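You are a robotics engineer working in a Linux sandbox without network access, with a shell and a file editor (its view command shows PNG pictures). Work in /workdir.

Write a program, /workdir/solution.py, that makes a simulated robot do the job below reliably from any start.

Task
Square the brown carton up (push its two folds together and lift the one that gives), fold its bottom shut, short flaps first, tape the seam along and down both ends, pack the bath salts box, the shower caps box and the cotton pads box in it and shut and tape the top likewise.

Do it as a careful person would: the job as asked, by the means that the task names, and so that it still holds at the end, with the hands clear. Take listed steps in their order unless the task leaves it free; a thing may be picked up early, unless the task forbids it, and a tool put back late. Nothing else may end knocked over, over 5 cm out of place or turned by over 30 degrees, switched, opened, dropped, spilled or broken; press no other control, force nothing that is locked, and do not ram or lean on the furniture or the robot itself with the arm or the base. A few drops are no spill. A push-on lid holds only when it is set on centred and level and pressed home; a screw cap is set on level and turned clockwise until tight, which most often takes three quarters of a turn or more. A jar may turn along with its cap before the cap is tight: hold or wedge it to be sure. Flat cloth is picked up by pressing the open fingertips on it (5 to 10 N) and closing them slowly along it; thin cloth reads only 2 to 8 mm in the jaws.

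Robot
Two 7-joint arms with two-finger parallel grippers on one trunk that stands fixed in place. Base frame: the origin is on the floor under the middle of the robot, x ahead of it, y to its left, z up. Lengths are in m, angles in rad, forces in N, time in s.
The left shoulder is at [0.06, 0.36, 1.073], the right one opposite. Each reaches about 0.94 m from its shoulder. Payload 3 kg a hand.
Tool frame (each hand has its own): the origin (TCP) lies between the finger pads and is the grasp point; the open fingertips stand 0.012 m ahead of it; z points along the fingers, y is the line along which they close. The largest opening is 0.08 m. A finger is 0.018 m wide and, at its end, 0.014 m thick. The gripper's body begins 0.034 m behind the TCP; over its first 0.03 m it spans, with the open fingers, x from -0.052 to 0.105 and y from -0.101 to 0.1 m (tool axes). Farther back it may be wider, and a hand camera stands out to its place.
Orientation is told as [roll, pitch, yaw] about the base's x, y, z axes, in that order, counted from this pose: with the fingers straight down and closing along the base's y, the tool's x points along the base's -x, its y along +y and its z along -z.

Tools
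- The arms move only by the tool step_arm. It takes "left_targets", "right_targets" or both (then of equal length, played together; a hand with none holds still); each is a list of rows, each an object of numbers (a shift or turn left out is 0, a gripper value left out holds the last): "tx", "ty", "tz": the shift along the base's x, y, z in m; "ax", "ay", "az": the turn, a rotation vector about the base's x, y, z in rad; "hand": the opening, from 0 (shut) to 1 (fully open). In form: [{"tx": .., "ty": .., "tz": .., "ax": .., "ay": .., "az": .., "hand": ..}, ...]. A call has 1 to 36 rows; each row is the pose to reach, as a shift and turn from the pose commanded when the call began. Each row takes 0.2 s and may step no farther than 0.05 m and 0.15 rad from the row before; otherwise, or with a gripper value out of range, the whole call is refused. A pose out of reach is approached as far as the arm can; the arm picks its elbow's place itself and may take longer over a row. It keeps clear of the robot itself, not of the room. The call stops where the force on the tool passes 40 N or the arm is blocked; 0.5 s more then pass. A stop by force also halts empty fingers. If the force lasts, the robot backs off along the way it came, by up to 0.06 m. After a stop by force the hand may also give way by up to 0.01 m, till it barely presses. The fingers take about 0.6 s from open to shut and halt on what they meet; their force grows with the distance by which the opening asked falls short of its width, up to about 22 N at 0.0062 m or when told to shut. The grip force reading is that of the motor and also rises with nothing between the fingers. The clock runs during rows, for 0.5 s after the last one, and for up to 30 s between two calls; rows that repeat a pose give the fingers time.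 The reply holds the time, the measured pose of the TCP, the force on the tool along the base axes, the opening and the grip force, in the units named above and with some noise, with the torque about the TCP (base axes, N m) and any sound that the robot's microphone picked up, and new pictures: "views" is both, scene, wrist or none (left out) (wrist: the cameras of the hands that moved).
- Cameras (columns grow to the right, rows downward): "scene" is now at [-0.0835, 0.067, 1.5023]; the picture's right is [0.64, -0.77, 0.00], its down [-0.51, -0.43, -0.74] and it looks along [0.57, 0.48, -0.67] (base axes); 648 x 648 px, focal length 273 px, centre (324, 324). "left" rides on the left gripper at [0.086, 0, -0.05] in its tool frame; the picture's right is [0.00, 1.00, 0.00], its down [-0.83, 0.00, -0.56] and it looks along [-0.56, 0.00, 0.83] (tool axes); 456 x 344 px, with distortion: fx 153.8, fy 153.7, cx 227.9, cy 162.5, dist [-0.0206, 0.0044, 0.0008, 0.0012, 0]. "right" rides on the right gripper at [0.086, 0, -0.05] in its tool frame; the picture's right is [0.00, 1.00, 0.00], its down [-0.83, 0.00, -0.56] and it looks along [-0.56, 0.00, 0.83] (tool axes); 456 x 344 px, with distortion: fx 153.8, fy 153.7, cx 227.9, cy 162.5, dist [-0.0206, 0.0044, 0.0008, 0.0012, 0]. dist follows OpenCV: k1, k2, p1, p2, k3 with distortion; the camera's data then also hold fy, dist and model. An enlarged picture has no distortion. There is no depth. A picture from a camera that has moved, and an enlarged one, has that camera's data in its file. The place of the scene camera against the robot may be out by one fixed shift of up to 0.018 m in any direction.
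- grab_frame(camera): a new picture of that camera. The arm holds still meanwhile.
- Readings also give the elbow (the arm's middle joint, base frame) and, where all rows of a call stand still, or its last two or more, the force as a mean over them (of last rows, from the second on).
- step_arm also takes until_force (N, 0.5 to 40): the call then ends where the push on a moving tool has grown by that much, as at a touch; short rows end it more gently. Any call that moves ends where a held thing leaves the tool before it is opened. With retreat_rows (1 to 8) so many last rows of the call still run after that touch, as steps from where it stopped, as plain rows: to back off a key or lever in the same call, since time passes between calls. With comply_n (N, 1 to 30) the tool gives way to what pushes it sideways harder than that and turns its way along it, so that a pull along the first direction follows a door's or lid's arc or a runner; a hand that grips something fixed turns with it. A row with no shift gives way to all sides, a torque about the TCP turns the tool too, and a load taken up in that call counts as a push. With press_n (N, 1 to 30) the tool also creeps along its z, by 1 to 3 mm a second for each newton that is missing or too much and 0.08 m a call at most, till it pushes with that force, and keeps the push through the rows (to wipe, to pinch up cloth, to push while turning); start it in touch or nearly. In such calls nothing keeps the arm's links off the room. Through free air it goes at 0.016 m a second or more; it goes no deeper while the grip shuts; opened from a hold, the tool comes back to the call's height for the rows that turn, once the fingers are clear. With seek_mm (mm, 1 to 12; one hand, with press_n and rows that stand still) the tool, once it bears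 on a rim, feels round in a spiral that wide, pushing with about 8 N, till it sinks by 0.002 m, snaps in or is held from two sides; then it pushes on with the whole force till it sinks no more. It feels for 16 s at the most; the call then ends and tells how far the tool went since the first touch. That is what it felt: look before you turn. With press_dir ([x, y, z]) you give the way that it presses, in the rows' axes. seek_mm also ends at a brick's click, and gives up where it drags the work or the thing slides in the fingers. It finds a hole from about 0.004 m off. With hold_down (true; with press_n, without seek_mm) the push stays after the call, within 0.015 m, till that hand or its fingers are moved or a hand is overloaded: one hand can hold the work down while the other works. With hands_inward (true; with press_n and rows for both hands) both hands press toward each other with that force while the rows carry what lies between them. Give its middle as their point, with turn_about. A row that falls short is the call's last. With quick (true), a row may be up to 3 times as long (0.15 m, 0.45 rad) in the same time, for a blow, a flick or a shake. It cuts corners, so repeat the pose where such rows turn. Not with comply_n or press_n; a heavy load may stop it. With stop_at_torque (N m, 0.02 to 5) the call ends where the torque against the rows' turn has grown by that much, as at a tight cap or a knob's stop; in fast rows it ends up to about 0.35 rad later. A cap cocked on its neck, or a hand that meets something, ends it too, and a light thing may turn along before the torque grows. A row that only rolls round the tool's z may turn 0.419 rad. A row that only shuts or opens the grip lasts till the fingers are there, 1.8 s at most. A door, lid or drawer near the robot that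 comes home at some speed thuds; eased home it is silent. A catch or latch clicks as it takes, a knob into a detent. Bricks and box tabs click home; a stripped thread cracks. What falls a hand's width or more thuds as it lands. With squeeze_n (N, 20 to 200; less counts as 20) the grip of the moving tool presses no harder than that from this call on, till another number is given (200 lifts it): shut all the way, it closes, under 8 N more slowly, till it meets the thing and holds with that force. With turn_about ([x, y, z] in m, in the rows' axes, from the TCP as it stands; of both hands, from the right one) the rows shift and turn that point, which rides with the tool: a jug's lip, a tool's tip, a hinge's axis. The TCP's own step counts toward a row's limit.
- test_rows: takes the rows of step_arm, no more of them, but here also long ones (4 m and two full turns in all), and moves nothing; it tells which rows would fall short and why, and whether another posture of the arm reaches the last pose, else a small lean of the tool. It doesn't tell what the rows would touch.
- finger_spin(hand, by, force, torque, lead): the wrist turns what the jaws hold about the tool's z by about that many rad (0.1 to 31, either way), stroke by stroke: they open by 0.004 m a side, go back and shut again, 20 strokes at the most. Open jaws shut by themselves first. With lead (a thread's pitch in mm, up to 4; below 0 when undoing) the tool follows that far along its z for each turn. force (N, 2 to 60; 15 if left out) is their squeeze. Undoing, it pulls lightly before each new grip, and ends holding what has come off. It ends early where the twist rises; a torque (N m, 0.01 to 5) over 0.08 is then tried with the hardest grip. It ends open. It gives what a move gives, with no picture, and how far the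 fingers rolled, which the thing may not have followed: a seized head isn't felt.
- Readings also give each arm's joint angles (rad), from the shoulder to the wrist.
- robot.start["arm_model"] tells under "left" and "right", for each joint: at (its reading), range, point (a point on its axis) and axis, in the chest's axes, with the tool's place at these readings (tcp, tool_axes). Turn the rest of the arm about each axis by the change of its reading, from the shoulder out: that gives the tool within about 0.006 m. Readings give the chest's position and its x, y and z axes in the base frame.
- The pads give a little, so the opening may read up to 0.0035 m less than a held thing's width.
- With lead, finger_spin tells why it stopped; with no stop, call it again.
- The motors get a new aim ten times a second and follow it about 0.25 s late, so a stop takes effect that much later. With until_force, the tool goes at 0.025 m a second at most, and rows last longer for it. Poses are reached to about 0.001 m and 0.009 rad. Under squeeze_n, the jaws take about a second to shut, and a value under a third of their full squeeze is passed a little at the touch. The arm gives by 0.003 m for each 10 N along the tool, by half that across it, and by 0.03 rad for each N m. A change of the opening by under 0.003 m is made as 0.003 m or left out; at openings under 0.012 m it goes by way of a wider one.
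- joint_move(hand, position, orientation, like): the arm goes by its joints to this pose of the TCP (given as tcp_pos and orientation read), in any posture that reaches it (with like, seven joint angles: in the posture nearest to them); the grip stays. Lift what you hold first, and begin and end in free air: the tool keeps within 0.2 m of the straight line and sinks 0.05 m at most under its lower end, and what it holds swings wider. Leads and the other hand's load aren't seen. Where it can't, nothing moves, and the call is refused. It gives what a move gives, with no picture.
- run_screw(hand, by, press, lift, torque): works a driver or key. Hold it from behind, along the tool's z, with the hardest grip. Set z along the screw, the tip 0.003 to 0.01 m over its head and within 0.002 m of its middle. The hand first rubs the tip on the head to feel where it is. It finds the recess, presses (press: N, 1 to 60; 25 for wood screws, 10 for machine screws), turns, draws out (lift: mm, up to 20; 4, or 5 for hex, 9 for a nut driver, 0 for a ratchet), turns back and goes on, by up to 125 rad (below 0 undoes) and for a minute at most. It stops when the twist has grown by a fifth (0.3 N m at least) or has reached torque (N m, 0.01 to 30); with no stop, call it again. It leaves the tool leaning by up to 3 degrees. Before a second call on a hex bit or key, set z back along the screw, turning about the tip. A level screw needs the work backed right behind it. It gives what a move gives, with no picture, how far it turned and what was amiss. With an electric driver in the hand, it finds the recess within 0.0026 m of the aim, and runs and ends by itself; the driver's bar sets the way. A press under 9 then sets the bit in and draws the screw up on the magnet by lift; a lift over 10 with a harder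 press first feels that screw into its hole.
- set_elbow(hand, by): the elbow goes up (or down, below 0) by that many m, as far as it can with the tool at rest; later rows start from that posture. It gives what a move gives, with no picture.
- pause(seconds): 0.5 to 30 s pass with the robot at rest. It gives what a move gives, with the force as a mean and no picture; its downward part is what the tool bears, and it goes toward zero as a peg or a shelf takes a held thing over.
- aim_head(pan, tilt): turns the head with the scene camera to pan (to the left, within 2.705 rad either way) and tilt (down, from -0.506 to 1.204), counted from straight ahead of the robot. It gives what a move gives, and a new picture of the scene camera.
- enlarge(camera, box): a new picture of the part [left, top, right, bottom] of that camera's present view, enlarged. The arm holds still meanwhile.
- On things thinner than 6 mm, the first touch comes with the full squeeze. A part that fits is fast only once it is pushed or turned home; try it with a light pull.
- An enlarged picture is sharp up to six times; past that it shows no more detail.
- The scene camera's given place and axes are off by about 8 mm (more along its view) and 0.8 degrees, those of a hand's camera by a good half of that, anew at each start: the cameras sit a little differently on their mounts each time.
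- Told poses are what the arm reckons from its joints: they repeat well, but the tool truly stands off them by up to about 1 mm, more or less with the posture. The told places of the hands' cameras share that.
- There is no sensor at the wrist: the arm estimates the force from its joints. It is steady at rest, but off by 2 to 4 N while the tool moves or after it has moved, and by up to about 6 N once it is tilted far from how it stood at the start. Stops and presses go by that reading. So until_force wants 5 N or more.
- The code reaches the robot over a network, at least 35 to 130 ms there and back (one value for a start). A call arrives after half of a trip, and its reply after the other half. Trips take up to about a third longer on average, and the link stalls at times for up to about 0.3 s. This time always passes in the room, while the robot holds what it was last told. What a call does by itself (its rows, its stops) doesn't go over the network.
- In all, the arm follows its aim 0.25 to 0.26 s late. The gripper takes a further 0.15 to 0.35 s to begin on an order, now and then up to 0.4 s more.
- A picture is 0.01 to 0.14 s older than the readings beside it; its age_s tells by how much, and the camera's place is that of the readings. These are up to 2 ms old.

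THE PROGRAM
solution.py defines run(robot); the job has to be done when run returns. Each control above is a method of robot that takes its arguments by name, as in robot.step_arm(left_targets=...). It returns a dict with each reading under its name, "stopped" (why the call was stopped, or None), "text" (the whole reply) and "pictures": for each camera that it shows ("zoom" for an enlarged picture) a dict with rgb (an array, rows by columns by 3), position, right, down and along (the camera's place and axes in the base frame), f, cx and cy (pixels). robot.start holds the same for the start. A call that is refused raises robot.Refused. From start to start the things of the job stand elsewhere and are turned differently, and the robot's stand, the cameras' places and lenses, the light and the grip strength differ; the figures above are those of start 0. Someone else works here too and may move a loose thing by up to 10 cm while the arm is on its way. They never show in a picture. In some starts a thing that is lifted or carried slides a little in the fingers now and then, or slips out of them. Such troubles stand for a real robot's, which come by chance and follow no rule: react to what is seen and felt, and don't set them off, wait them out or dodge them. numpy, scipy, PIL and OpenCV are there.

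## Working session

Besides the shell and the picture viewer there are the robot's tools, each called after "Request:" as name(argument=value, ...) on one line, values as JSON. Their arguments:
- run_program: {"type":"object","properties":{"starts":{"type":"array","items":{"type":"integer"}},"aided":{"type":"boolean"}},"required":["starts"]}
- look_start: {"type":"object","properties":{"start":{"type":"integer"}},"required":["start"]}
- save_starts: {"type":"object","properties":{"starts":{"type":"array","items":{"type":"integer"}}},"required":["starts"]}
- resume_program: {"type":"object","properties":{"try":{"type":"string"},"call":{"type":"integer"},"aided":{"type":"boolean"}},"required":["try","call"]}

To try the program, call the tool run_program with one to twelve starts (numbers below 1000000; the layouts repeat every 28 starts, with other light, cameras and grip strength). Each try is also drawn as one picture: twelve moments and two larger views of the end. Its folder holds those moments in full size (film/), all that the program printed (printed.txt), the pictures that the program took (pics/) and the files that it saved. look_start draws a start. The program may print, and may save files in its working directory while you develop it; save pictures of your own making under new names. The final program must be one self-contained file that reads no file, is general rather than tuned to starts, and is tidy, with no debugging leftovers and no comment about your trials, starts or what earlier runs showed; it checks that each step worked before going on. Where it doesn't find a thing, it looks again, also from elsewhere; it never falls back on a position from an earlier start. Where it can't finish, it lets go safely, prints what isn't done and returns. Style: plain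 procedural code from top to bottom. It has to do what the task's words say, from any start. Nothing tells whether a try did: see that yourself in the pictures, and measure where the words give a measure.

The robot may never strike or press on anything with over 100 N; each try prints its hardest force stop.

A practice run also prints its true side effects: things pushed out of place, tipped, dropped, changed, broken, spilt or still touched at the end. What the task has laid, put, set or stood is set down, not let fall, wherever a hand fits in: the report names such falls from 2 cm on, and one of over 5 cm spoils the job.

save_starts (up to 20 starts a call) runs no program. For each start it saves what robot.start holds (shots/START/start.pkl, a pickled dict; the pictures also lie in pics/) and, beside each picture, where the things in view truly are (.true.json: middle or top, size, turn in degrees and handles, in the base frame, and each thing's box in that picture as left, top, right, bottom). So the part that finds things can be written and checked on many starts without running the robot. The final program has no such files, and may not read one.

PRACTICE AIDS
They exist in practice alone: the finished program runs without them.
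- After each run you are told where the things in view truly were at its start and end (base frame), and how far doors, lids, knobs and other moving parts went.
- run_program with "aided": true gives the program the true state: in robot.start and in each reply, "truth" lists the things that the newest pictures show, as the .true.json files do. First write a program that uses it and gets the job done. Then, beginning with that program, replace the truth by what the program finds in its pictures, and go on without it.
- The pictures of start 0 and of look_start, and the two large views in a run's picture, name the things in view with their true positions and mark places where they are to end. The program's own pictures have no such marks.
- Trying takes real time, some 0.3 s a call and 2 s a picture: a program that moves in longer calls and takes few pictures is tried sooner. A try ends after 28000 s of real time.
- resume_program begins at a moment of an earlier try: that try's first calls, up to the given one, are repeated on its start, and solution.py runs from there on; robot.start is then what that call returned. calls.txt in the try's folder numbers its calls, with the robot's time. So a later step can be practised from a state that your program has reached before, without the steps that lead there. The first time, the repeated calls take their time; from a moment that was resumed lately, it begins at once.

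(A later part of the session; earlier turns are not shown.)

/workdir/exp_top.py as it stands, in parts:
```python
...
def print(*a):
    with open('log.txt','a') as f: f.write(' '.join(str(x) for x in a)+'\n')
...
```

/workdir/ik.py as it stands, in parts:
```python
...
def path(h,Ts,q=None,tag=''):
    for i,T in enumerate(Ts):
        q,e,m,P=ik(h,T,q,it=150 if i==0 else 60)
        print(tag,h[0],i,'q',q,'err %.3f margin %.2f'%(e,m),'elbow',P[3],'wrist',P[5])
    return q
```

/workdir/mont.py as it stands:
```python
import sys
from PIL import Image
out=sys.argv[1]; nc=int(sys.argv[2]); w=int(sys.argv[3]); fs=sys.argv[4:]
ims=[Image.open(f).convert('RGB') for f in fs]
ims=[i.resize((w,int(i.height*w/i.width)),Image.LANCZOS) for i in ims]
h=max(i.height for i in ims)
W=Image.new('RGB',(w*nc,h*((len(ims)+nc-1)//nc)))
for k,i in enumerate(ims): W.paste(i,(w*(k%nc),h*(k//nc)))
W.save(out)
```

```bash
cd /workdir && ls -d runs/142_* && ls runs/142_start199* && ls runs/142_start199*/pics | grep png | tr '\n' ' ' && echo && ls runs/142_start199*/film && cat runs/142_start199*/printed.txt
```

```text
runs/142_start195
runs/142_start197
runs/142_start198
runs/142_start199
runs/142_start200
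runs/142_start201
runs/142_start202
runs/142_start203
runs/142_start204
runs/142_start205
runs/142_start206
runs/142_start207
calls.txt
film
film.png
pics
printed.txt
solution.py
000_left.png 000_right.png 000_scene.png 001_scene.png 003_zoom.png 004_zoom.png 007_zoom.png 008_zoom.png 010_zoom.png 011_zoom.png 013_zoom.png 014_zoom.png 017_zoom.png 018_zoom.png 020_zoom.png 021_zoom.png 026_scene.png 027_scene.png 028_zoom.png 033_zoom.png 034_scene.png 035_left.png 036_right.png 037_scene.png 038_zoom.png 039_scene.png 040_zoom.png 041_scene.png 042_zoom.png 043_scene.png 044_zoom.png 046_zoom.png 058_zoom.png 059_scene.png 060_zoom.png 061_zoom.png 063_zoom.png 075_scene.png 076_zoom.png 077_zoom.png 078_zoom.png 080_zoom.png 092_zoom.png 093_zoom.png 094_scene.png 095_zoom.png 096_zoom.png 097_scene.png 098_zoom.png 106_zoom.png 125_zoom.png 137_zoom.png 144_zoom.png 154_zoom.png 162_zoom.png 163_zoom.png 165_zoom.png 179_zoom.png 180_zoom.png 183_zoom.png 184_scene.png 185_zoom.png 186_right.png 187_zoom.png 188_zoom.png 190_zoom.png 203_zoom.png 204_zoom.png 205_zoom.png 206_zoom.png 209_zoom.png 221_zoom.png 227_right.png 249_right.png 257_zoom.png 258_zoom.png 259_zoom.png 260_zoom.png 270_zoom.png 271_zoom.png 272_zoom.png 280_zoom.png 281_zoom.png 283_zoom.png 287_zoom.png 298_zoom.png 299_zoom.png 301_zoom.png 312_left.png 315_zoom.png 316_zoom.png 318_zoom.png 329_left.png 332_zoom.png 333_zoom.png 335_zoom.png 346_left.png 349_zoom.png 354_zoom.png 364_zoom.png 371_zoom.png 379_zoom.png 394_zoom.png 395_zoom.png 397_zoom.png 410_zoom.png 411_zoom.png 413_zoom.png 414_scene.png 415_zoom.png 416_right.png 417_zoom.png 418_zoom.png 420_zoom.png 432_zoom.png 433_zoom.png 434_zoom.png 435_zoom.png 437_zoom.png 450_zoom.png 451_zoom.png 452_zoom.png 453_zoom.png 455_zoom.png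 466_zoom.png 473_right.png 494_right.png 502_zoom.png 503_zoom.png 504_zoom.png 505_zoom.png 506_zoom.png 
00_0s.png
01_36s.png
02_51s.png
03_93s.png
04_122s.png
05_214s.png
06_291s.png
07_434s.png
08_511s.png
09_635s.png
10_719s.png
11_883s.png
The carton is packed, and taped at the bottom and the top.
```

```bash
cd /workdir && python3 mont.py pics/r142_top.png 4 400 $(for d in runs/142_start*; do [ -d $d/pics ] && ls $d/pics/*_zoom.png | tail -2 | head -1; done) && ls -la pics/r142_top.png && wc -l solution.py
```

```text
-rw-r--r-- 1 agent agent 2329464 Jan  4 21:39 pics/r142_top.png
1583 solution.py
```

View /workdir/pics/r142_top.png

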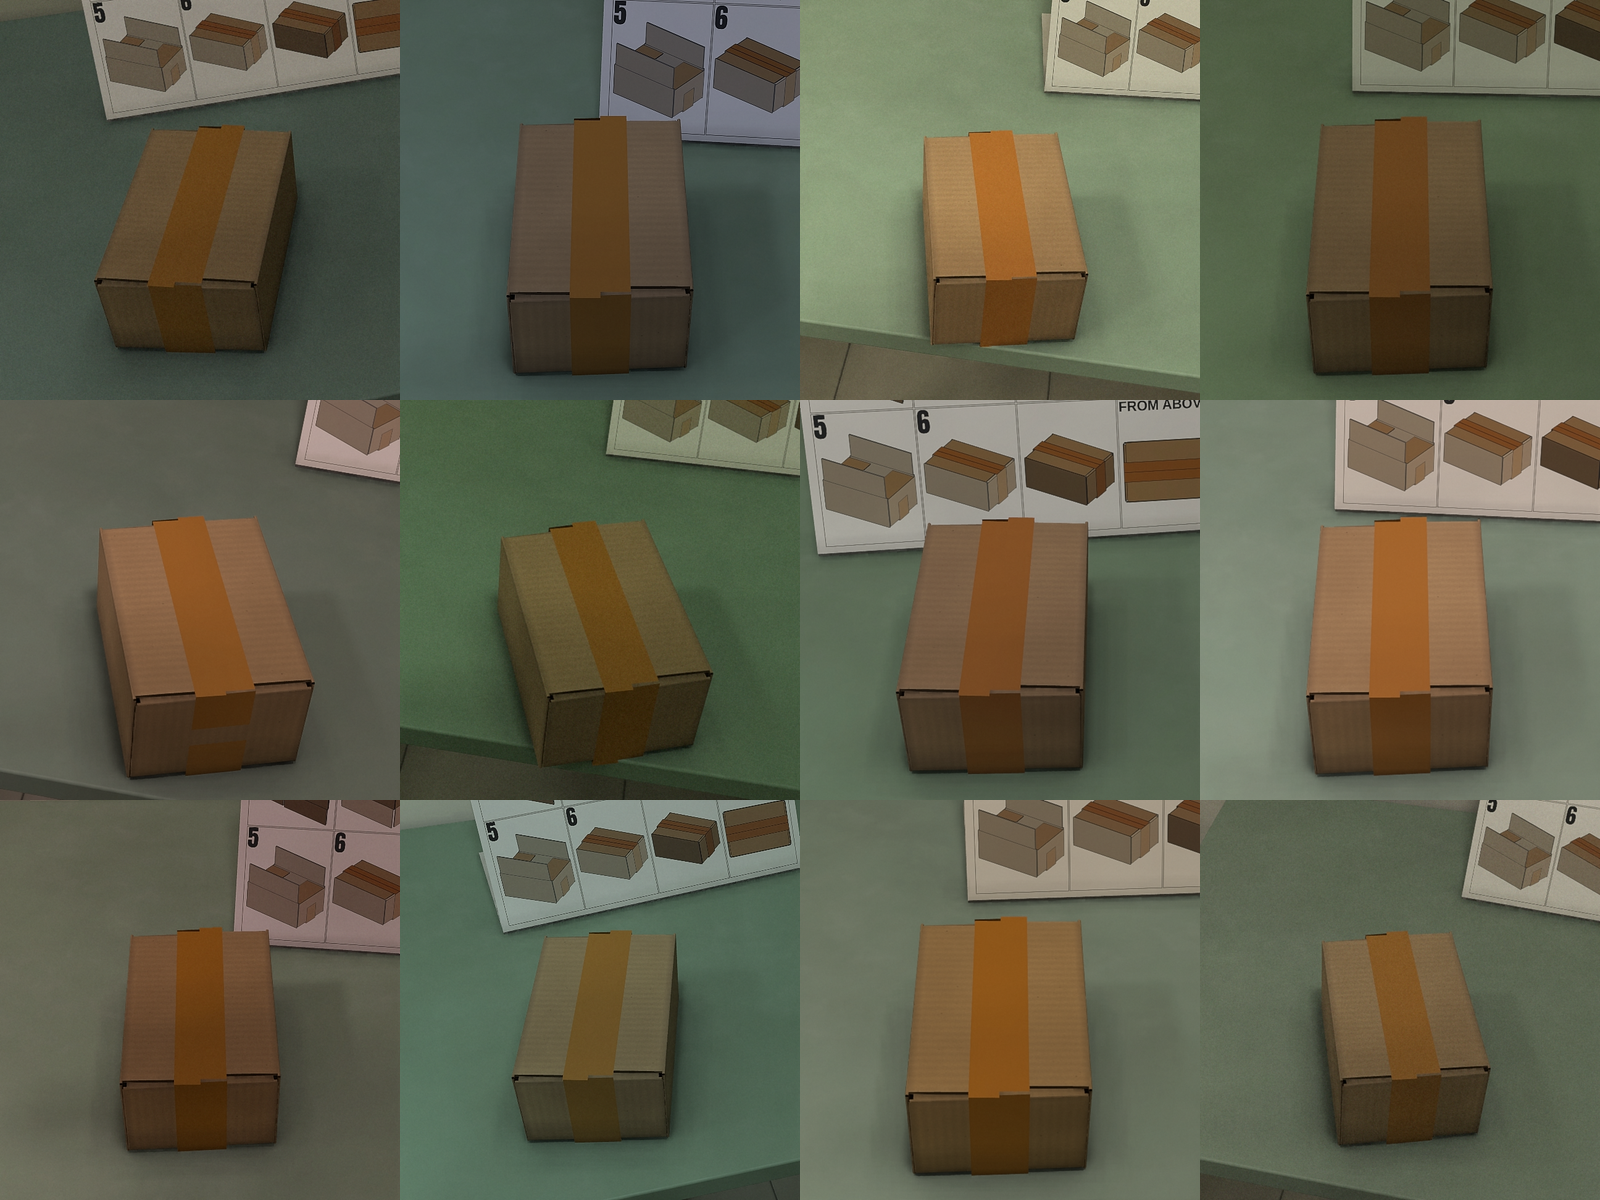

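```bash
cd /workdir && cat > /tmp/m142.py <<'E'
import glob,os,subprocess
bot=[];con=[]
for d in sorted(glob.glob('runs/142_start*')):
    fs=sorted(glob.glob(d+'/pics/*.png'))
    n=lambda f:int(os.path.basename(f).split('_')[0])
    lefts=[f for f in fs if f.endswith('_left.png') and n(f)>100]
    first=n(lefts[0])
    rights=[f for f in fs if f.endswith('_right.png') and 100<n(f)<first]
    print(d,[n(f) for f in lefts],[n(f) for f in fs if f.endswith('_right.png')])
    if rights:
        r=n(rights[-1])
        print('   ',[os.path.basename(f) for f in fs if r<n(f)<r+20])
E
python3 /tmp/m142.py
```

```text
runs/142_start195 [236, 254, 273] [0, 36, 169, 191, 342, 362]
    ['199_zoom.png', '200_zoom.png', '201_zoom.png', '202_zoom.png']
runs/142_start197 [286, 313, 330] [0, 36, 218, 241, 403, 425]
    ['249_zoom.png', '250_zoom.png', '251_zoom.png', '252_zoom.png']
runs/142_start198 [290, 307, 324] [0, 37, 218, 241, 393, 414]
    ['249_zoom.png', '250_zoom.png', '251_zoom.png', '252_zoom.png']
runs/142_start199 [312, 329, 346] [0, 36, 186, 227, 249, 416, 473, 494]
    ['257_zoom.png', '258_zoom.png', '259_zoom.png', '260_zoom.png']
runs/142_start200 [313, 330, 357] [0, 35, 210, 233, 247, 426, 447]
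    ['248_zoom.png', '249_zoom.png', '251_zoom.png', '264_zoom.png', '265_zoom.png', '266_zoom.png']
runs/142_start201 [282, 299, 316] [0, 36, 212, 234, 384, 405]
    ['242_zoom.png', '243_zoom.png', '244_zoom.png', '245_zoom.png']
runs/142_start202 [262, 280, 297] [0, 37, 185, 207, 365, 387]
    ['215_zoom.png', '216_zoom.png', '217_zoom.png', '218_zoom.png']
runs/142_start203 [256, 273, 290] [0, 36, 191, 211, 360, 381]
    ['219_zoom.png', '220_zoom.png', '221_zoom.png', '222_zoom.png']
runs/142_start204 [263, 280, 308] [0, 38, 198, 218, 377, 398]
    ['226_zoom.png', '227_zoom.png', '228_zoom.png', '229_zoom.png']
runs/142_start205 [255, 272, 291] [0, 38, 188, 210, 360, 380]
    ['218_zoom.png', '219_zoom.png', '220_zoom.png', '221_zoom.png']
runs/142_start206 [262, 279, 297] [0, 36, 195, 217, 367, 387]
    ['225_zoom.png', '226_zoom.png', '227_zoom.png', '228_zoom.png']
runs/142_start207 [338, 355, 371] [0, 35, 212, 236, 268, 292, 439, 462]
    ['300_zoom.png', '301_zoom.png', '302_zoom.png', '303_zoom.png']
```

```bash
cd /workdir && R=runs/142_start && python3 mont.py pics/r142_bottom.png 4 400 ${R}195/pics/202_zoom.png ${R}197/pics/252_zoom.png ${R}198/pics/252_zoom.png ${R}199/pics/260_zoom.png ${R}200/pics/266_zoom.png ${R}201/pics/245_zoom.png ${R}202/pics/218_zoom.png ${R}203/pics/222_zoom.png ${R}204/pics/229_zoom.png ${R}205/pics/221_zoom.png ${R}206/pics/228_zoom.png ${R}207/pics/303_zoom.png && python3 mont.py pics/r142_in.png 4 400 ${R}195/pics/273_left.png ${R}197/pics/330_left.png ${R}198/pics/324_left.png ${R}199/pics/346_left.png ${R}200/pics/357_left.png ${R}201/pics/316_left.png ${R}202/pics/297_left.png ${R}203/pics/290_left.png ${R}204/pics/308_left.png ${R}205/pics/291_left.png ${R}206/pics/297_left.png ${R}207/pics/371_left.png && ls -la pics/r142_*
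```

```text
-rw-r--r-- 1 agent agent 2407910 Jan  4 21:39 pics/r142_bottom.png
-rw-r--r-- 1 agent agent 1824884 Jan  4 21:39 pics/r142_in.png
-rw-r--r-- 1 agent agent 2329464 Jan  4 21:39 pics/r142_top.png
```

```bash
cd /workdir && head -5 runs/142_start199/calls.txt && echo ... && for d in runs/142_start*; do echo "$d $(wc -l < $d/calls.txt) $(grep -ciE 'slip|left the|thud|stop' $d/calls.txt)"; done
```

```text
1 1.2 s aim_head
2 4.0 s step_arm
3 4.0 s enlarge
4 4.1 s enlarge
5 6.5 s step_arm
...
runs/142_start195 330 0
runs/142_start197 390 0
runs/142_start198 379 0
runs/142_start199 458 0
runs/142_start200 412 0
runs/142_start201 371 0
runs/142_start202 354 0
runs/142_start203 347 0
runs/142_start204 366 0
runs/142_start205 345 0
runs/142_start206 353 0
runs/142_start207 427 0
```

View /workdir/pics/r142_bottom.png

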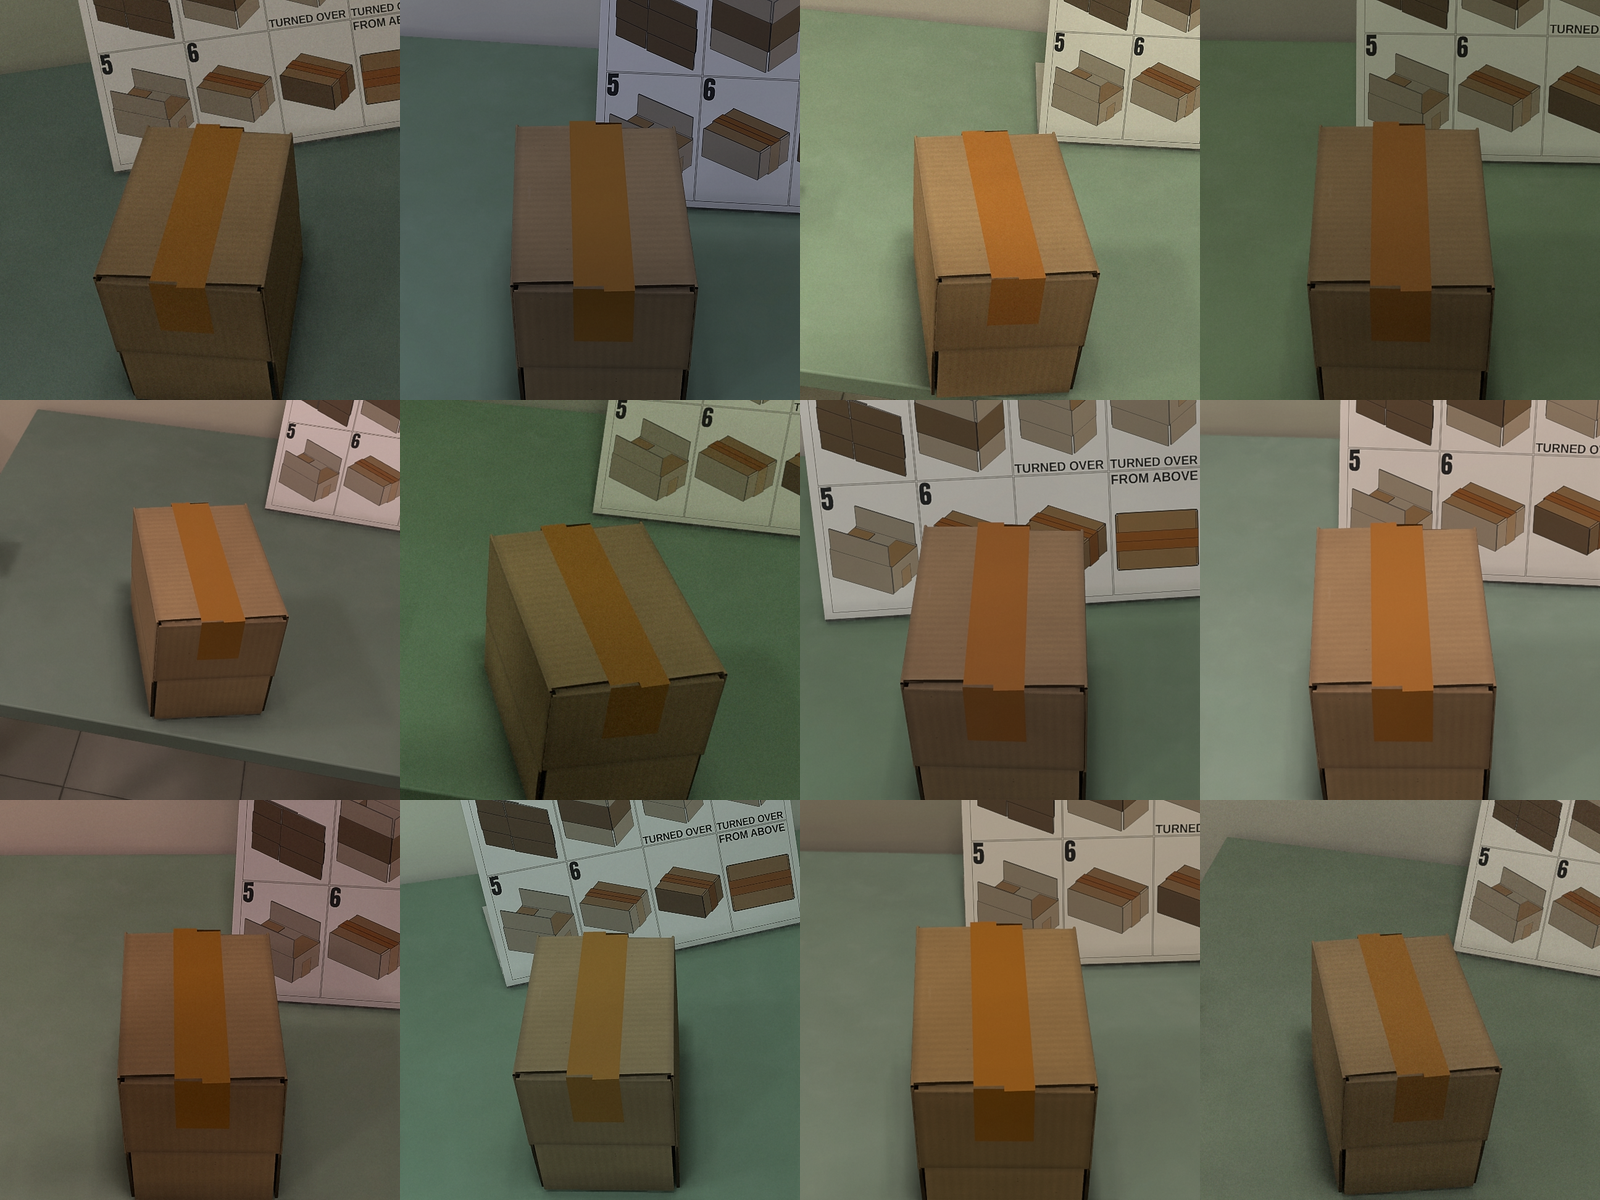

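View /workdir/pics/r142_in.png

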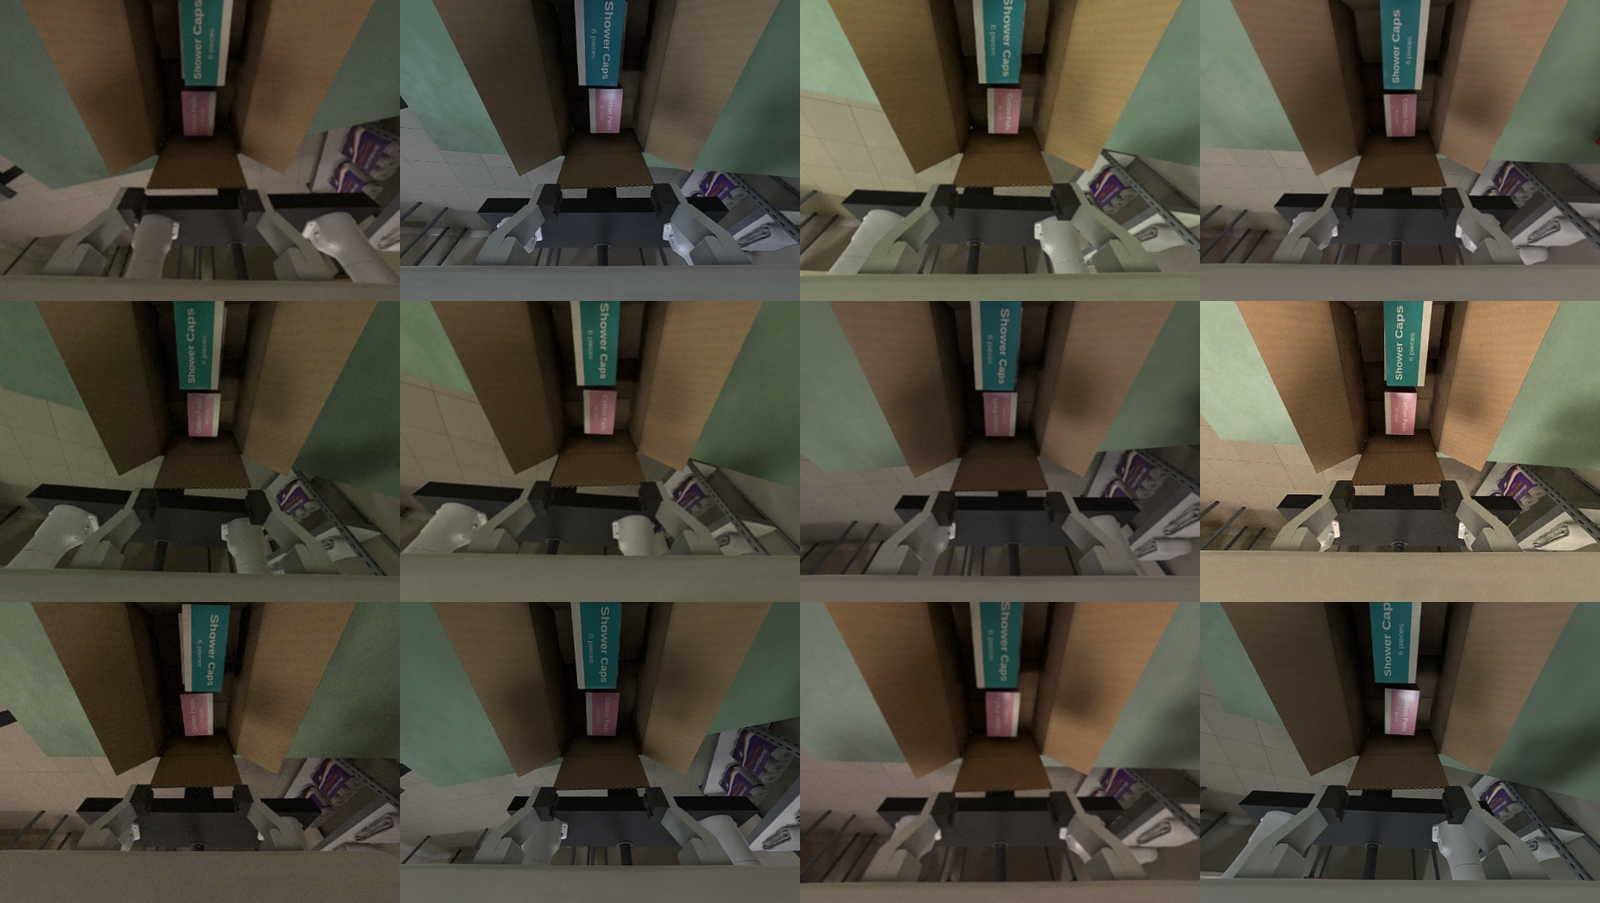

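```bash
cd /workdir && R=runs/142_start && python3 mont.py pics/r142_first.png 4 360 ${R}195/pics/236_left.png ${R}197/pics/286_left.png ${R}198/pics/290_left.png ${R}199/pics/312_left.png ${R}200/pics/313_left.png ${R}201/pics/282_left.png ${R}202/pics/262_left.png ${R}203/pics/256_left.png ${R}204/pics/263_left.png ${R}205/pics/255_left.png ${R}206/pics/262_left.png ${R}207/pics/338_left.png && ls ${R}200/pics | grep png | sed -n '60,100p' | tr '\n' ' '; echo; ls ${R}207/pics | grep png | sed -n '55,100p' | tr '\n' ' '; P=${R}199/pics; python3 mont.py pics/r142_199.png 5 320 $P/154_zoom.png $P/162_zoom.png $P/163_zoom.png $P/179_zoom.png $P/180_zoom.png $P/187_zoom.png $P/203_zoom.png $P/205_zoom.png $P/394_zoom.png $P/395_zoom.png $P/410_zoom.png $P/411_zoom.png $P/432_zoom.png $P/450_zoom.png $P/506_zoom.png
```

```text
188_zoom.png 189_zoom.png 191_zoom.png 203_zoom.png 210_right.png 233_right.png 240_zoom.png 241_zoom.png 244_zoom.png 245_scene.png 246_zoom.png 247_right.png 248_zoom.png 249_zoom.png 251_zoom.png 264_zoom.png 265_zoom.png 266_zoom.png 267_zoom.png 278_zoom.png 279_zoom.png 280_zoom.png 289_zoom.png 290_zoom.png 292_zoom.png 299_zoom.png 300_zoom.png 302_zoom.png 313_left.png 316_zoom.png 317_zoom.png 320_zoom.png 330_left.png 333_zoom.png 334_zoom.png 336_zoom.png 343_zoom.png 344_zoom.png 346_zoom.png 357_left.png 360_zoom.png 
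128_zoom.png 145_zoom.png 157_zoom.png 165_zoom.png 175_zoom.png 184_zoom.png 185_zoom.png 187_zoom.png 188_scene.png 189_zoom.png 192_scene.png 193_zoom.png 205_zoom.png 212_right.png 236_right.png 244_zoom.png 245_zoom.png 246_zoom.png 247_zoom.png 249_zoom.png 261_zoom.png 268_right.png 292_right.png 300_zoom.png 301_zoom.png 302_zoom.png 303_zoom.png 314_zoom.png 315_zoom.png 316_zoom.png 324_zoom.png 325_zoom.png 327_zoom.png 338_left.png 341_zoom.png 342_zoom.png 344_zoom.png 355_left.png 358_zoom.png 359_zoom.png 361_zoom.png 371_left.png 375_zoom.png 380_zoom.png 388_zoom.png 395_zoom.png 
```

View /workdir/pics/r142_first.png

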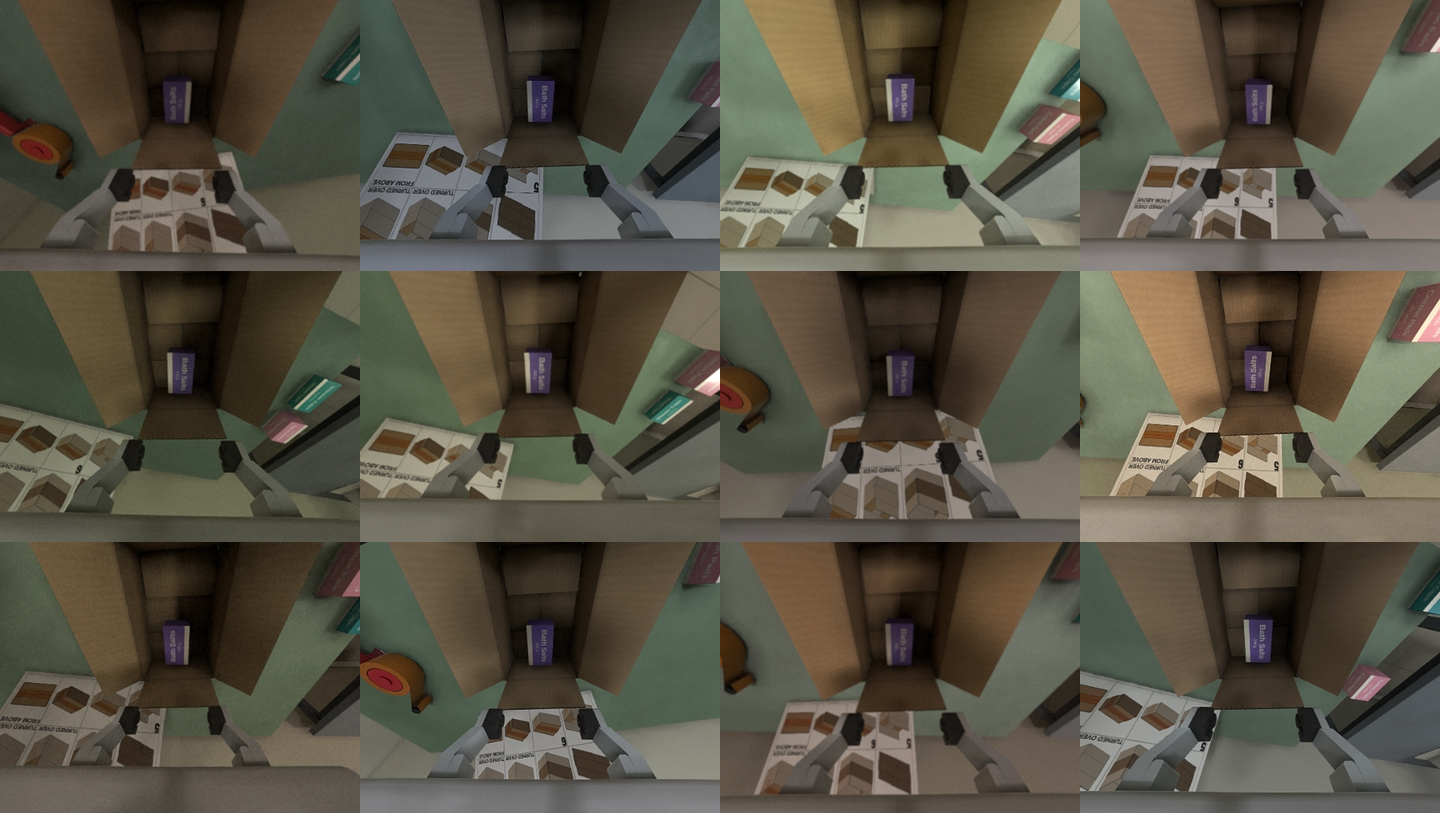

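View /workdir/pics/r142_199.png

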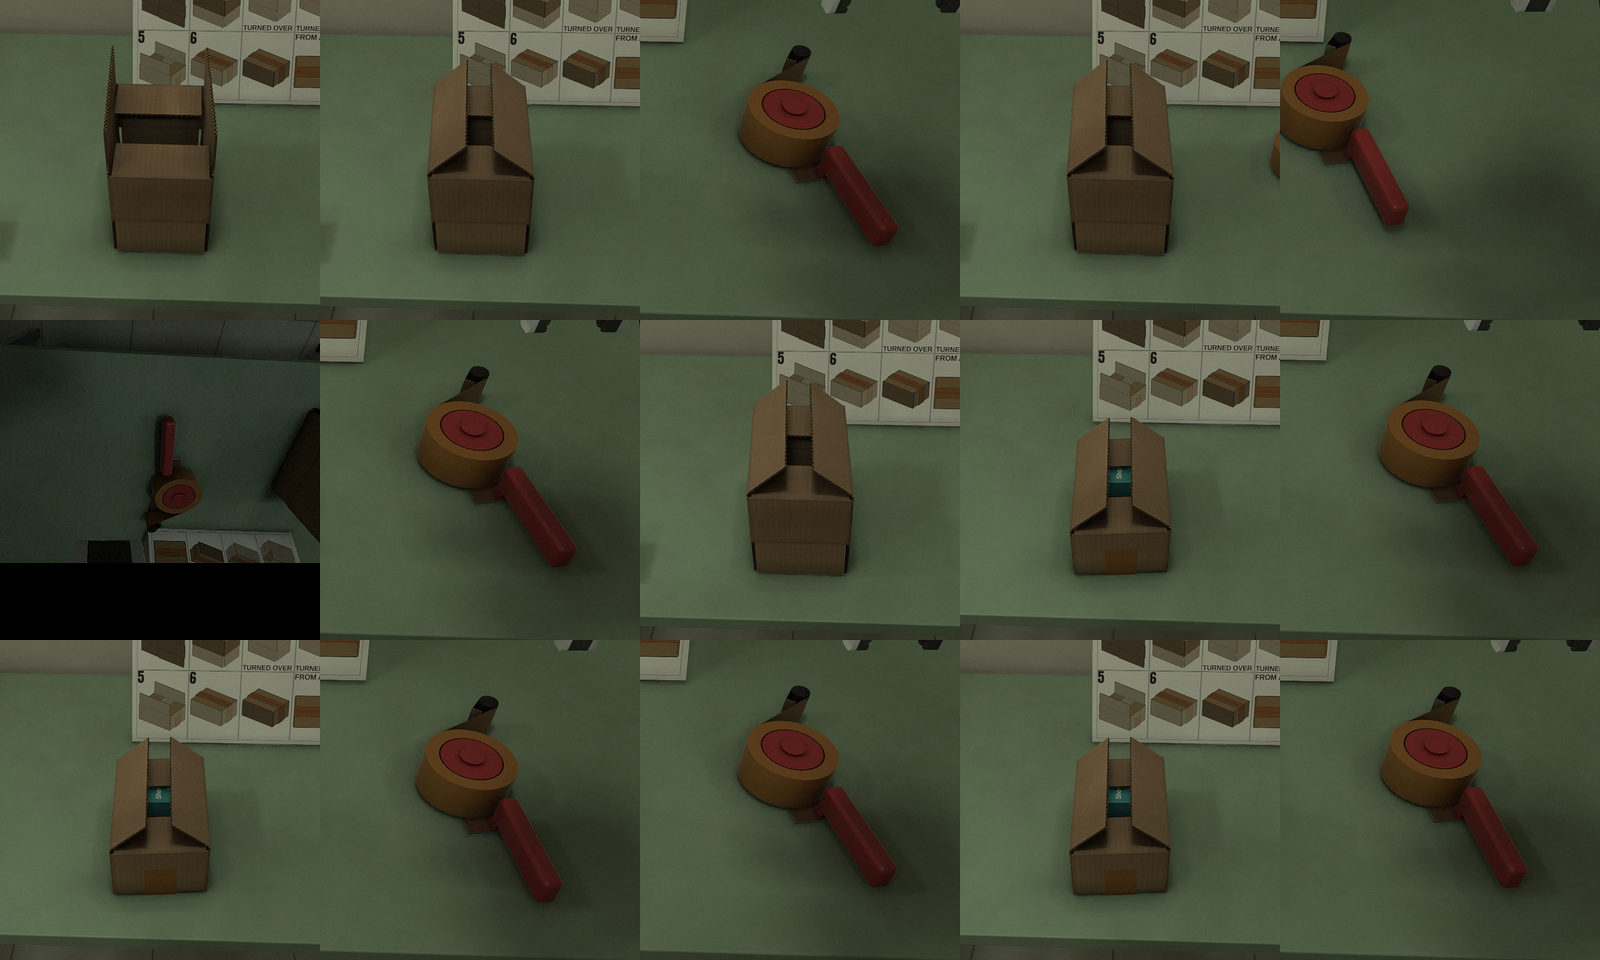

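```bash
cd /workdir && P=runs/142_start207/pics; Q=runs/142_start200/pics; python3 mont.py pics/r142_207.png 5 320 $P/212_right.png $P/236_right.png $P/244_zoom.png $P/245_zoom.png $P/246_zoom.png $P/247_zoom.png $P/261_zoom.png $P/268_right.png $P/292_right.png $P/303_zoom.png $Q/233_right.png $Q/240_zoom.png $Q/241_zoom.png $Q/246_zoom.png $Q/264_zoom.png; grep -n "^def " solution.py | tr '\n' ' '
```

```text
87:def sin(angle): 91:def cos(angle): 95:def wrap(angle, period=360): 99:def rigid(point, rotation): 105:def shift(x=0.0, y=0.0, z=0.0): 109:def turn(axis, angle): 113:def level(x, y, z, yaw): 117:def inverse(pose): 121:def apply(pose, points): 125:def heading(pose): 129:def change(start, end): 134:def close_to(pose, goal, distance): 138:def between(start, end, part): 143:def raised(pose, height): 147:def tips(x, y, z, yaw=0.0, lean=0.0): 152:def from_shoulder(hand, points): 156:def stretch(hand, points): 160:def away(hand, point): 167:def call(control, **arguments): 178:def measured(hand): 183:def force(hand): 187:def opening(hand): 191:def gripping(hand): 195:def move(left=None, right=None, jaws=None, step=0.04, swing=0.13, spare=2, **options): 230:def row(start, end, jaws): 235:def move_both(pairs, **options): 240:def move_one(hand, way, **options): 244:def set_jaws(hand, jaws, **options): 248:def take_bearings(hands): 253:def lift_elbow(hand): 260:def withdraw(rests): 269:def stand_aside(hands=tuple(SIDE)): 273:def clear_view(): 279:def corrected(picture, error): 286:def project(picture, points): 292:def photograph(control, camera, **arguments): 298:def look_round(camera="scene"): 303:def look_at(point, radius, camera="scene"): 313:def sample(picture, values, points): 319:def tint(picture): 324:def evidence(picture, *names, rest=0.0): 333:def silhouette(picture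, parts): 342:def rays(picture): 349:def shows_floor(picture): 357:def fit(picture, signs, shape, guess, spread): 372:def table_grid(): 377:def map_table(): 404:def match_hand_cameras(): 412:def spot_colour(name, size, camera): 421:def fit_lying(picture, signs, parts, near, yaws): 440:def find(name, parts, size, near=None, period=180, least=0.4): 457:def block(size): 461:def disc(middle, radius): 466:def find_box(name, near=None): 470:def find_gun(near=None): 482:def gun_likeness(gun, picture, red_signs, tape_signs): 493:def find_fallen_gun(near): 522:def find_held_gun(): 540:def follow_slide(): 552:def find_blank(near=None): 572:def find_tube(near, angle): 582:def find_carton(near, end, short=0, long=0): 598:def note_backdrop(blank): 606:def fit_carton(shape, near, angles, spreads): 621:def seam_is_taped(end): 633:def find_mark(picture, hand_pose, window): 646:def calibrate_camera(): 669:def nearer_hand(point): 673:def feel_table(): 696:def parking_place(spot, taken, gap, wish=(-0.14, 0.4)): 707:def clearance(gun, spot): 713:def choose_spot(): 742:def drag(hand, on, way): 755:def drag_clear(hand, top, goal): 774:def slide_box(name, way): 791:def others(name): 796:def hemmed_in(name): 806:def pick_box(name, depth, offset=0.0): 837:def park_box(name, place): 849:def make_room(): 871:def centre_blank(): 897:def at_fixed_fold(angle, push): 905:def at_rising_fold(angle, push, press=0.0): 911:def open_blank(flat): 946:def square_up(): 960:def clamp(middle, half, roll, droop=0): 965:def stand_up(): 988:def turning_hand(): 992:def crosswise(): 997:def overreach(carton): 1003:def lengthwise(): 1008:def swivel(end, goal): 1024:def fold_short_flaps(end): 1049:def at_long_flap(end, hand, angle, lean, radius=None): 1058:def outward(hand, pose, out, up): 1062:def reach_long_flaps(end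, hands, angle, lean): 1067:def push_long_flaps(end, hands, leans): 1079:def fold_long_flaps(end): 1103:def shut(end): 1116:def take_handle(hand, grasp): 1123:def grip_handle(hand, grasp): 1141:def release_handle(hand): 1146:def slide_gun(goal): 1169:def fetch_gun(): 1185:def swing_gun(): 1196:def lay_out_gun(clearing, place): 1220:def draw_standing_gun(clearing, point, along, height, jaws, bank): 1243:def recover_gun(place): 1277:def return_gun(): 1281:def pick_gun(): 1291:def put_gun_down(end): 1308:def gun_level(): 1313:def gun_pose(end, x, z, slant): 1319:def roll_to(end, *points, step=0.005): 1331:def tape_wall(end, side, heights, slant, pushes): 1345:def lay_strip(end): 1386:def centre_carton(end, taped): 1403:def tape(end): 1423:def turn_over(): 1437:def spread_long_flaps(): 1451:def raise_long_flaps(): 1469:def place_inside(name, end, height): 1476:def get_ready_for(name): 1495:def put_in(name, yaw, depth, height, place=(0.051, 0)): 1523:def pack(): 1550:def begin(robot): 1559:def let_go(): 1574:def run(robot): 
```

View /workdir/pics/r142_207.png

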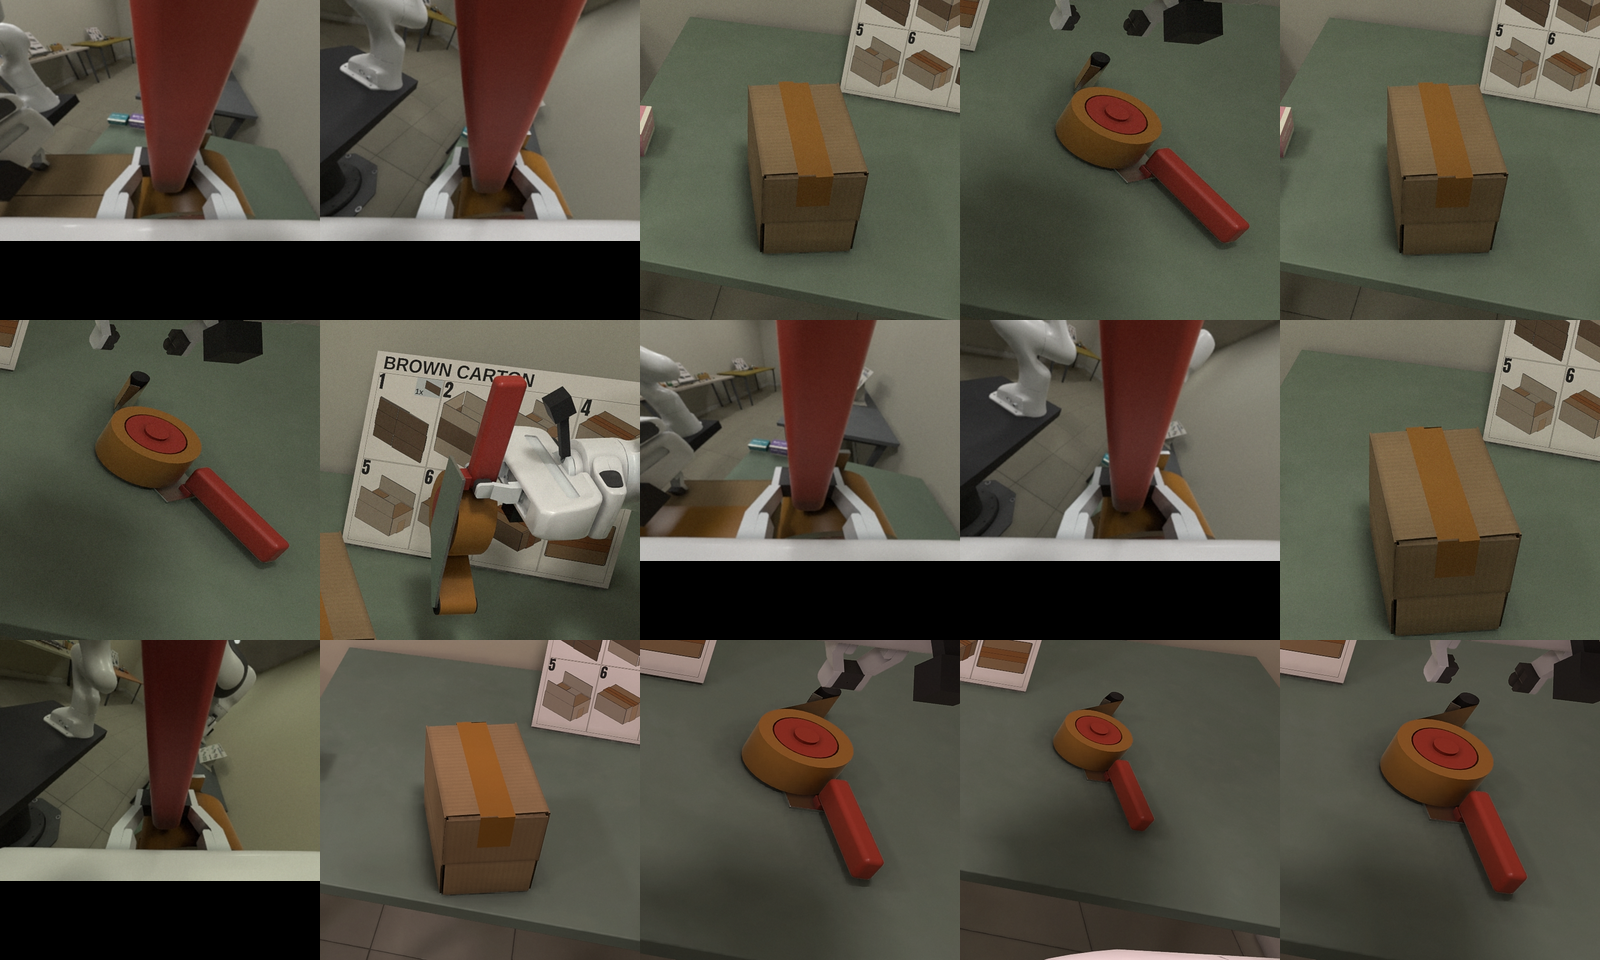

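```bash
cd /workdir && ls -t *.py *.sh | head -40; ls src; ls -d runs/*start18[1-4]*; sed -n 1345,1422p solution.py; sed -n 1548,1583p solution.py; for d in runs/142_start*; do echo "$d $(tail -1 $d/calls.txt)"; done
```

```text
solution_141.py
solution.py
stand.sh
solution_139.py
dev.py
st3.py
tail_far.py
tail_stops.py
solution_131.py
srep.sh
st2.py
rec2.sh
oh.py
st1.py
floor.py
ev.py
solution_115.py
exp_grip4.py
odd.py
ends.sh
solution_110.py
inspect_tail.py
near.py
rec.sh
peek2.py
solution_102.py
slip2.sh
exp_grip3.py
peek.py
lint.py
tints.py
slip.sh
gun.py
dry3.py
dry2.py
off.py
moves.py
fits.py
tp.py
rep.sh
a_base.py
b_vision.py
c_front.py
d_carton.py
e_tape.py
f_pack.py
z_run.py
runs/133_start181
runs/133_start182
runs/133_start183
runs/133_start184
def lay_strip(end):
    """Run one strip up the far wall, along the seam and down the near wall and cut it. Tells whether it took."""
    def upright(x, out):
        return outward("right", gun_pose(end, x, 0.1 - RIM[end], 0), out, 0)

    job.roller = (WALL + 0.018, min(-0.04, 0.1 - RIM[end]), 0)
    move(right=raised(job.aim["right"], 0.03), step=0.005)
    move(right=[raised(job.aim["right"], 0.03), gun_level(), upright(0.02, 0.22)], step=0.02, swing=0.06)
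    lift_elbow("right")
    find_held_gun()
    move(right=[upright(job.roller[0], 0.125), gun_pose(end, *job.roller)], step=0.02, swing=0.06)
    holding = job.carton @ tips(-0.07, 0, RIM[end] - 0.008)
    move([raised(holding, 0.13), raised(holding, 0.07)], jaws=1)
    move(raised(holding, 0.015), step=0.008)
    move(holding, step=0.003)

    roll_to(end, (WALL + 0.008, -0.04, 0))
    if follow_slide():
        return False
    far = tape_wall(end, 1, (-0.04, -0.012), 0, (0.008, 0.012, 0.016, 0.02))
    over, on = ROLLER_RADIUS + 0.008, ROLLER_RADIUS - 0.003
    roll_to(end, (WALL + 0.002, -0.006, 0), (WALL, over, 0), (0.102, over, 0), step=0.008)
    if "rip" not in roll_to(end, (0.102, on, 0), (0.075, on, 0), step=0.004) and not far:
        return False
    move(raised(holding, 0.06), step=0.015)
    move(outward("left", holding, 0.2, 0.06))
    roll_to(end, (-0.04, on, 10))
    holding = shift(*0.04 * job.carton[:3, 0]) @ at_long_flap(end, "left", 90, 45, 0.032)
    move([outward("left", holding, 0.1, 0.07), raised(holding, 0.02)], jaws=0.6)
    move(raised(holding, -0.009), step=0.005)
    roll_to(end, (-0.104, on, 10))
    roll_to(end, (-0.112, over, 15), (-WALL - 0.008, over, 50), (-WALL - 0.008, -0.014, 85), step=0.012)
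    near = tape_wall(end, -1, (-0.014, -0.04), 85, (0.003, 0.005, 0.007, 0.01))

    heard = roll_to(end, (-WALL - 0.001, -0.04, 85), (-WALL - 0.001, -0.04, 33), step=0.012)
    if "snap" not in heard:
        heard += roll_to(end, (-WALL, -0.04, 25))
    heard += roll_to(end, (-WALL - 0.025, -0.03, 33), (-WALL - 0.025, 0.06, 33), step=0.015)
    return far == near == 2 and "snap" in heard


def centre_carton(end, taped):
    """Find the folded carton. If it has been knocked off its place, slide it back between both hands."""
    for _ in range(3):
        job.carton = find_carton(job.carton, end, short=90, long=90 if taped else 60)[0]
        in_reach = overreach(job.carton) < overreach(lengthwise()) + 0.015
        if close_to(job.carton, lengthwise(), 0.035) and (taped or in_reach):
            return
        start, goal = (raised(pose, RIM[end] - 0.03) for pose in (job.carton, lengthwise()))
        move_both([clamp(raised(start, 0.12), 0.14, 0, 45), clamp(start, 0.105, 0, 45)], jaws=1, step=0.03)
        way = [between(start, goal, part) for part in np.linspace(0, 1, 6)]
        move_both([clamp(middle, SHORT / 2 + 0.006, 0, 45) for middle in way], step=0.008)
        move_both([clamp(goal, 0.105, 0, 45), clamp(raised(goal, 0.12), 0.14, 0, 45)], step=0.02)
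        stand_aside()
        job.carton = lengthwise()
    raise Trouble("the carton does not stay in its place")


def tape(end):
    """Tape a seam, with a further strip if one is not heard and seen to be whole."""
    for _ in range(5):
        whole = False
        pick_gun()
        with suppress(Trouble):
            whole = lay_strip(end)
        with suppress(Slipped):
            put_gun_down(end)
        stand_aside()
        job.carton = find_carton(job.carton, end, short=90, long=90)[0]
        recover_gun(job.gun)
        centre_carton(end, whole)
        if whole and seam_is_taped(end):
            return
    raise Trouble("the tape does not hold")


# ---------------------------------------------------------------- packing



def begin(robot):
    vars(job).clear()
    job.robot, job.reading, job.heard = robot, robot.start, ""
    job.aim = {hand: measured(hand) for hand in SIDE}
    job.camera_error, job.overview, job.table_tint = np.zeros(6), {}, {}
    job.table = 0.74                        # a common table height, good until it has been felt
    job.gun_home = None


def let_go():
    """Lower what the hands still carry until it stands, open them and take them clear."""
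    take_bearings(SIDE)
    clamping = all(abs(job.aim[hand][2, 2]) < 0.3 for hand in SIDE)
    if loaded := [hand for hand in SIDE if clamping or gripping(hand)]:
        height = min(job.aim[hand][2, 3] for hand in loaded) - job.table - (0.06 if clamping else 0.025)
        with suppress(Trouble):
            move(**{hand: raised(job.aim[hand], -height) for hand in loaded}, step=0.005, until_force=8)
    with suppress(Trouble):
        move_both([[job.aim[hand] for hand in SIDE]], jaws=1)
        move_both([[job.aim[hand] @ shift(z=-0.05) for hand in SIDE]], step=0.02)
    with suppress(Trouble):
        clear_view()


def run(robot):
    begin(robot)
    for number, (_, step, *arguments) in enumerate(STEPS):
        try:
            step(*arguments)
        except Trouble as trouble:
            let_go()
            print(f"Given up: {trouble}. Not done: {'; '.join(rest[0] for rest in STEPS[number:])}.")
            return
    print("The carton is packed, and taped at the bottom and the top.")
runs/142_start195 330 697.0 s enlarge
runs/142_start197 390 797.8 s enlarge
runs/142_start198 379 821.6 s enlarge
runs/142_start199 458 882.5 s enlarge
runs/142_start200 412 827.9 s enlarge
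runs/142_start201 371 762.0 s enlarge
runs/142_start202 354 738.3 s enlarge
runs/142_start203 347 720.1 s enlarge
runs/142_start204 366 768.8 s enlarge
runs/142_start205 345 738.1 s enlarge
runs/142_start206 353 717.2 s enlarge
runs/142_start207 427 924.0 s enlarge
```

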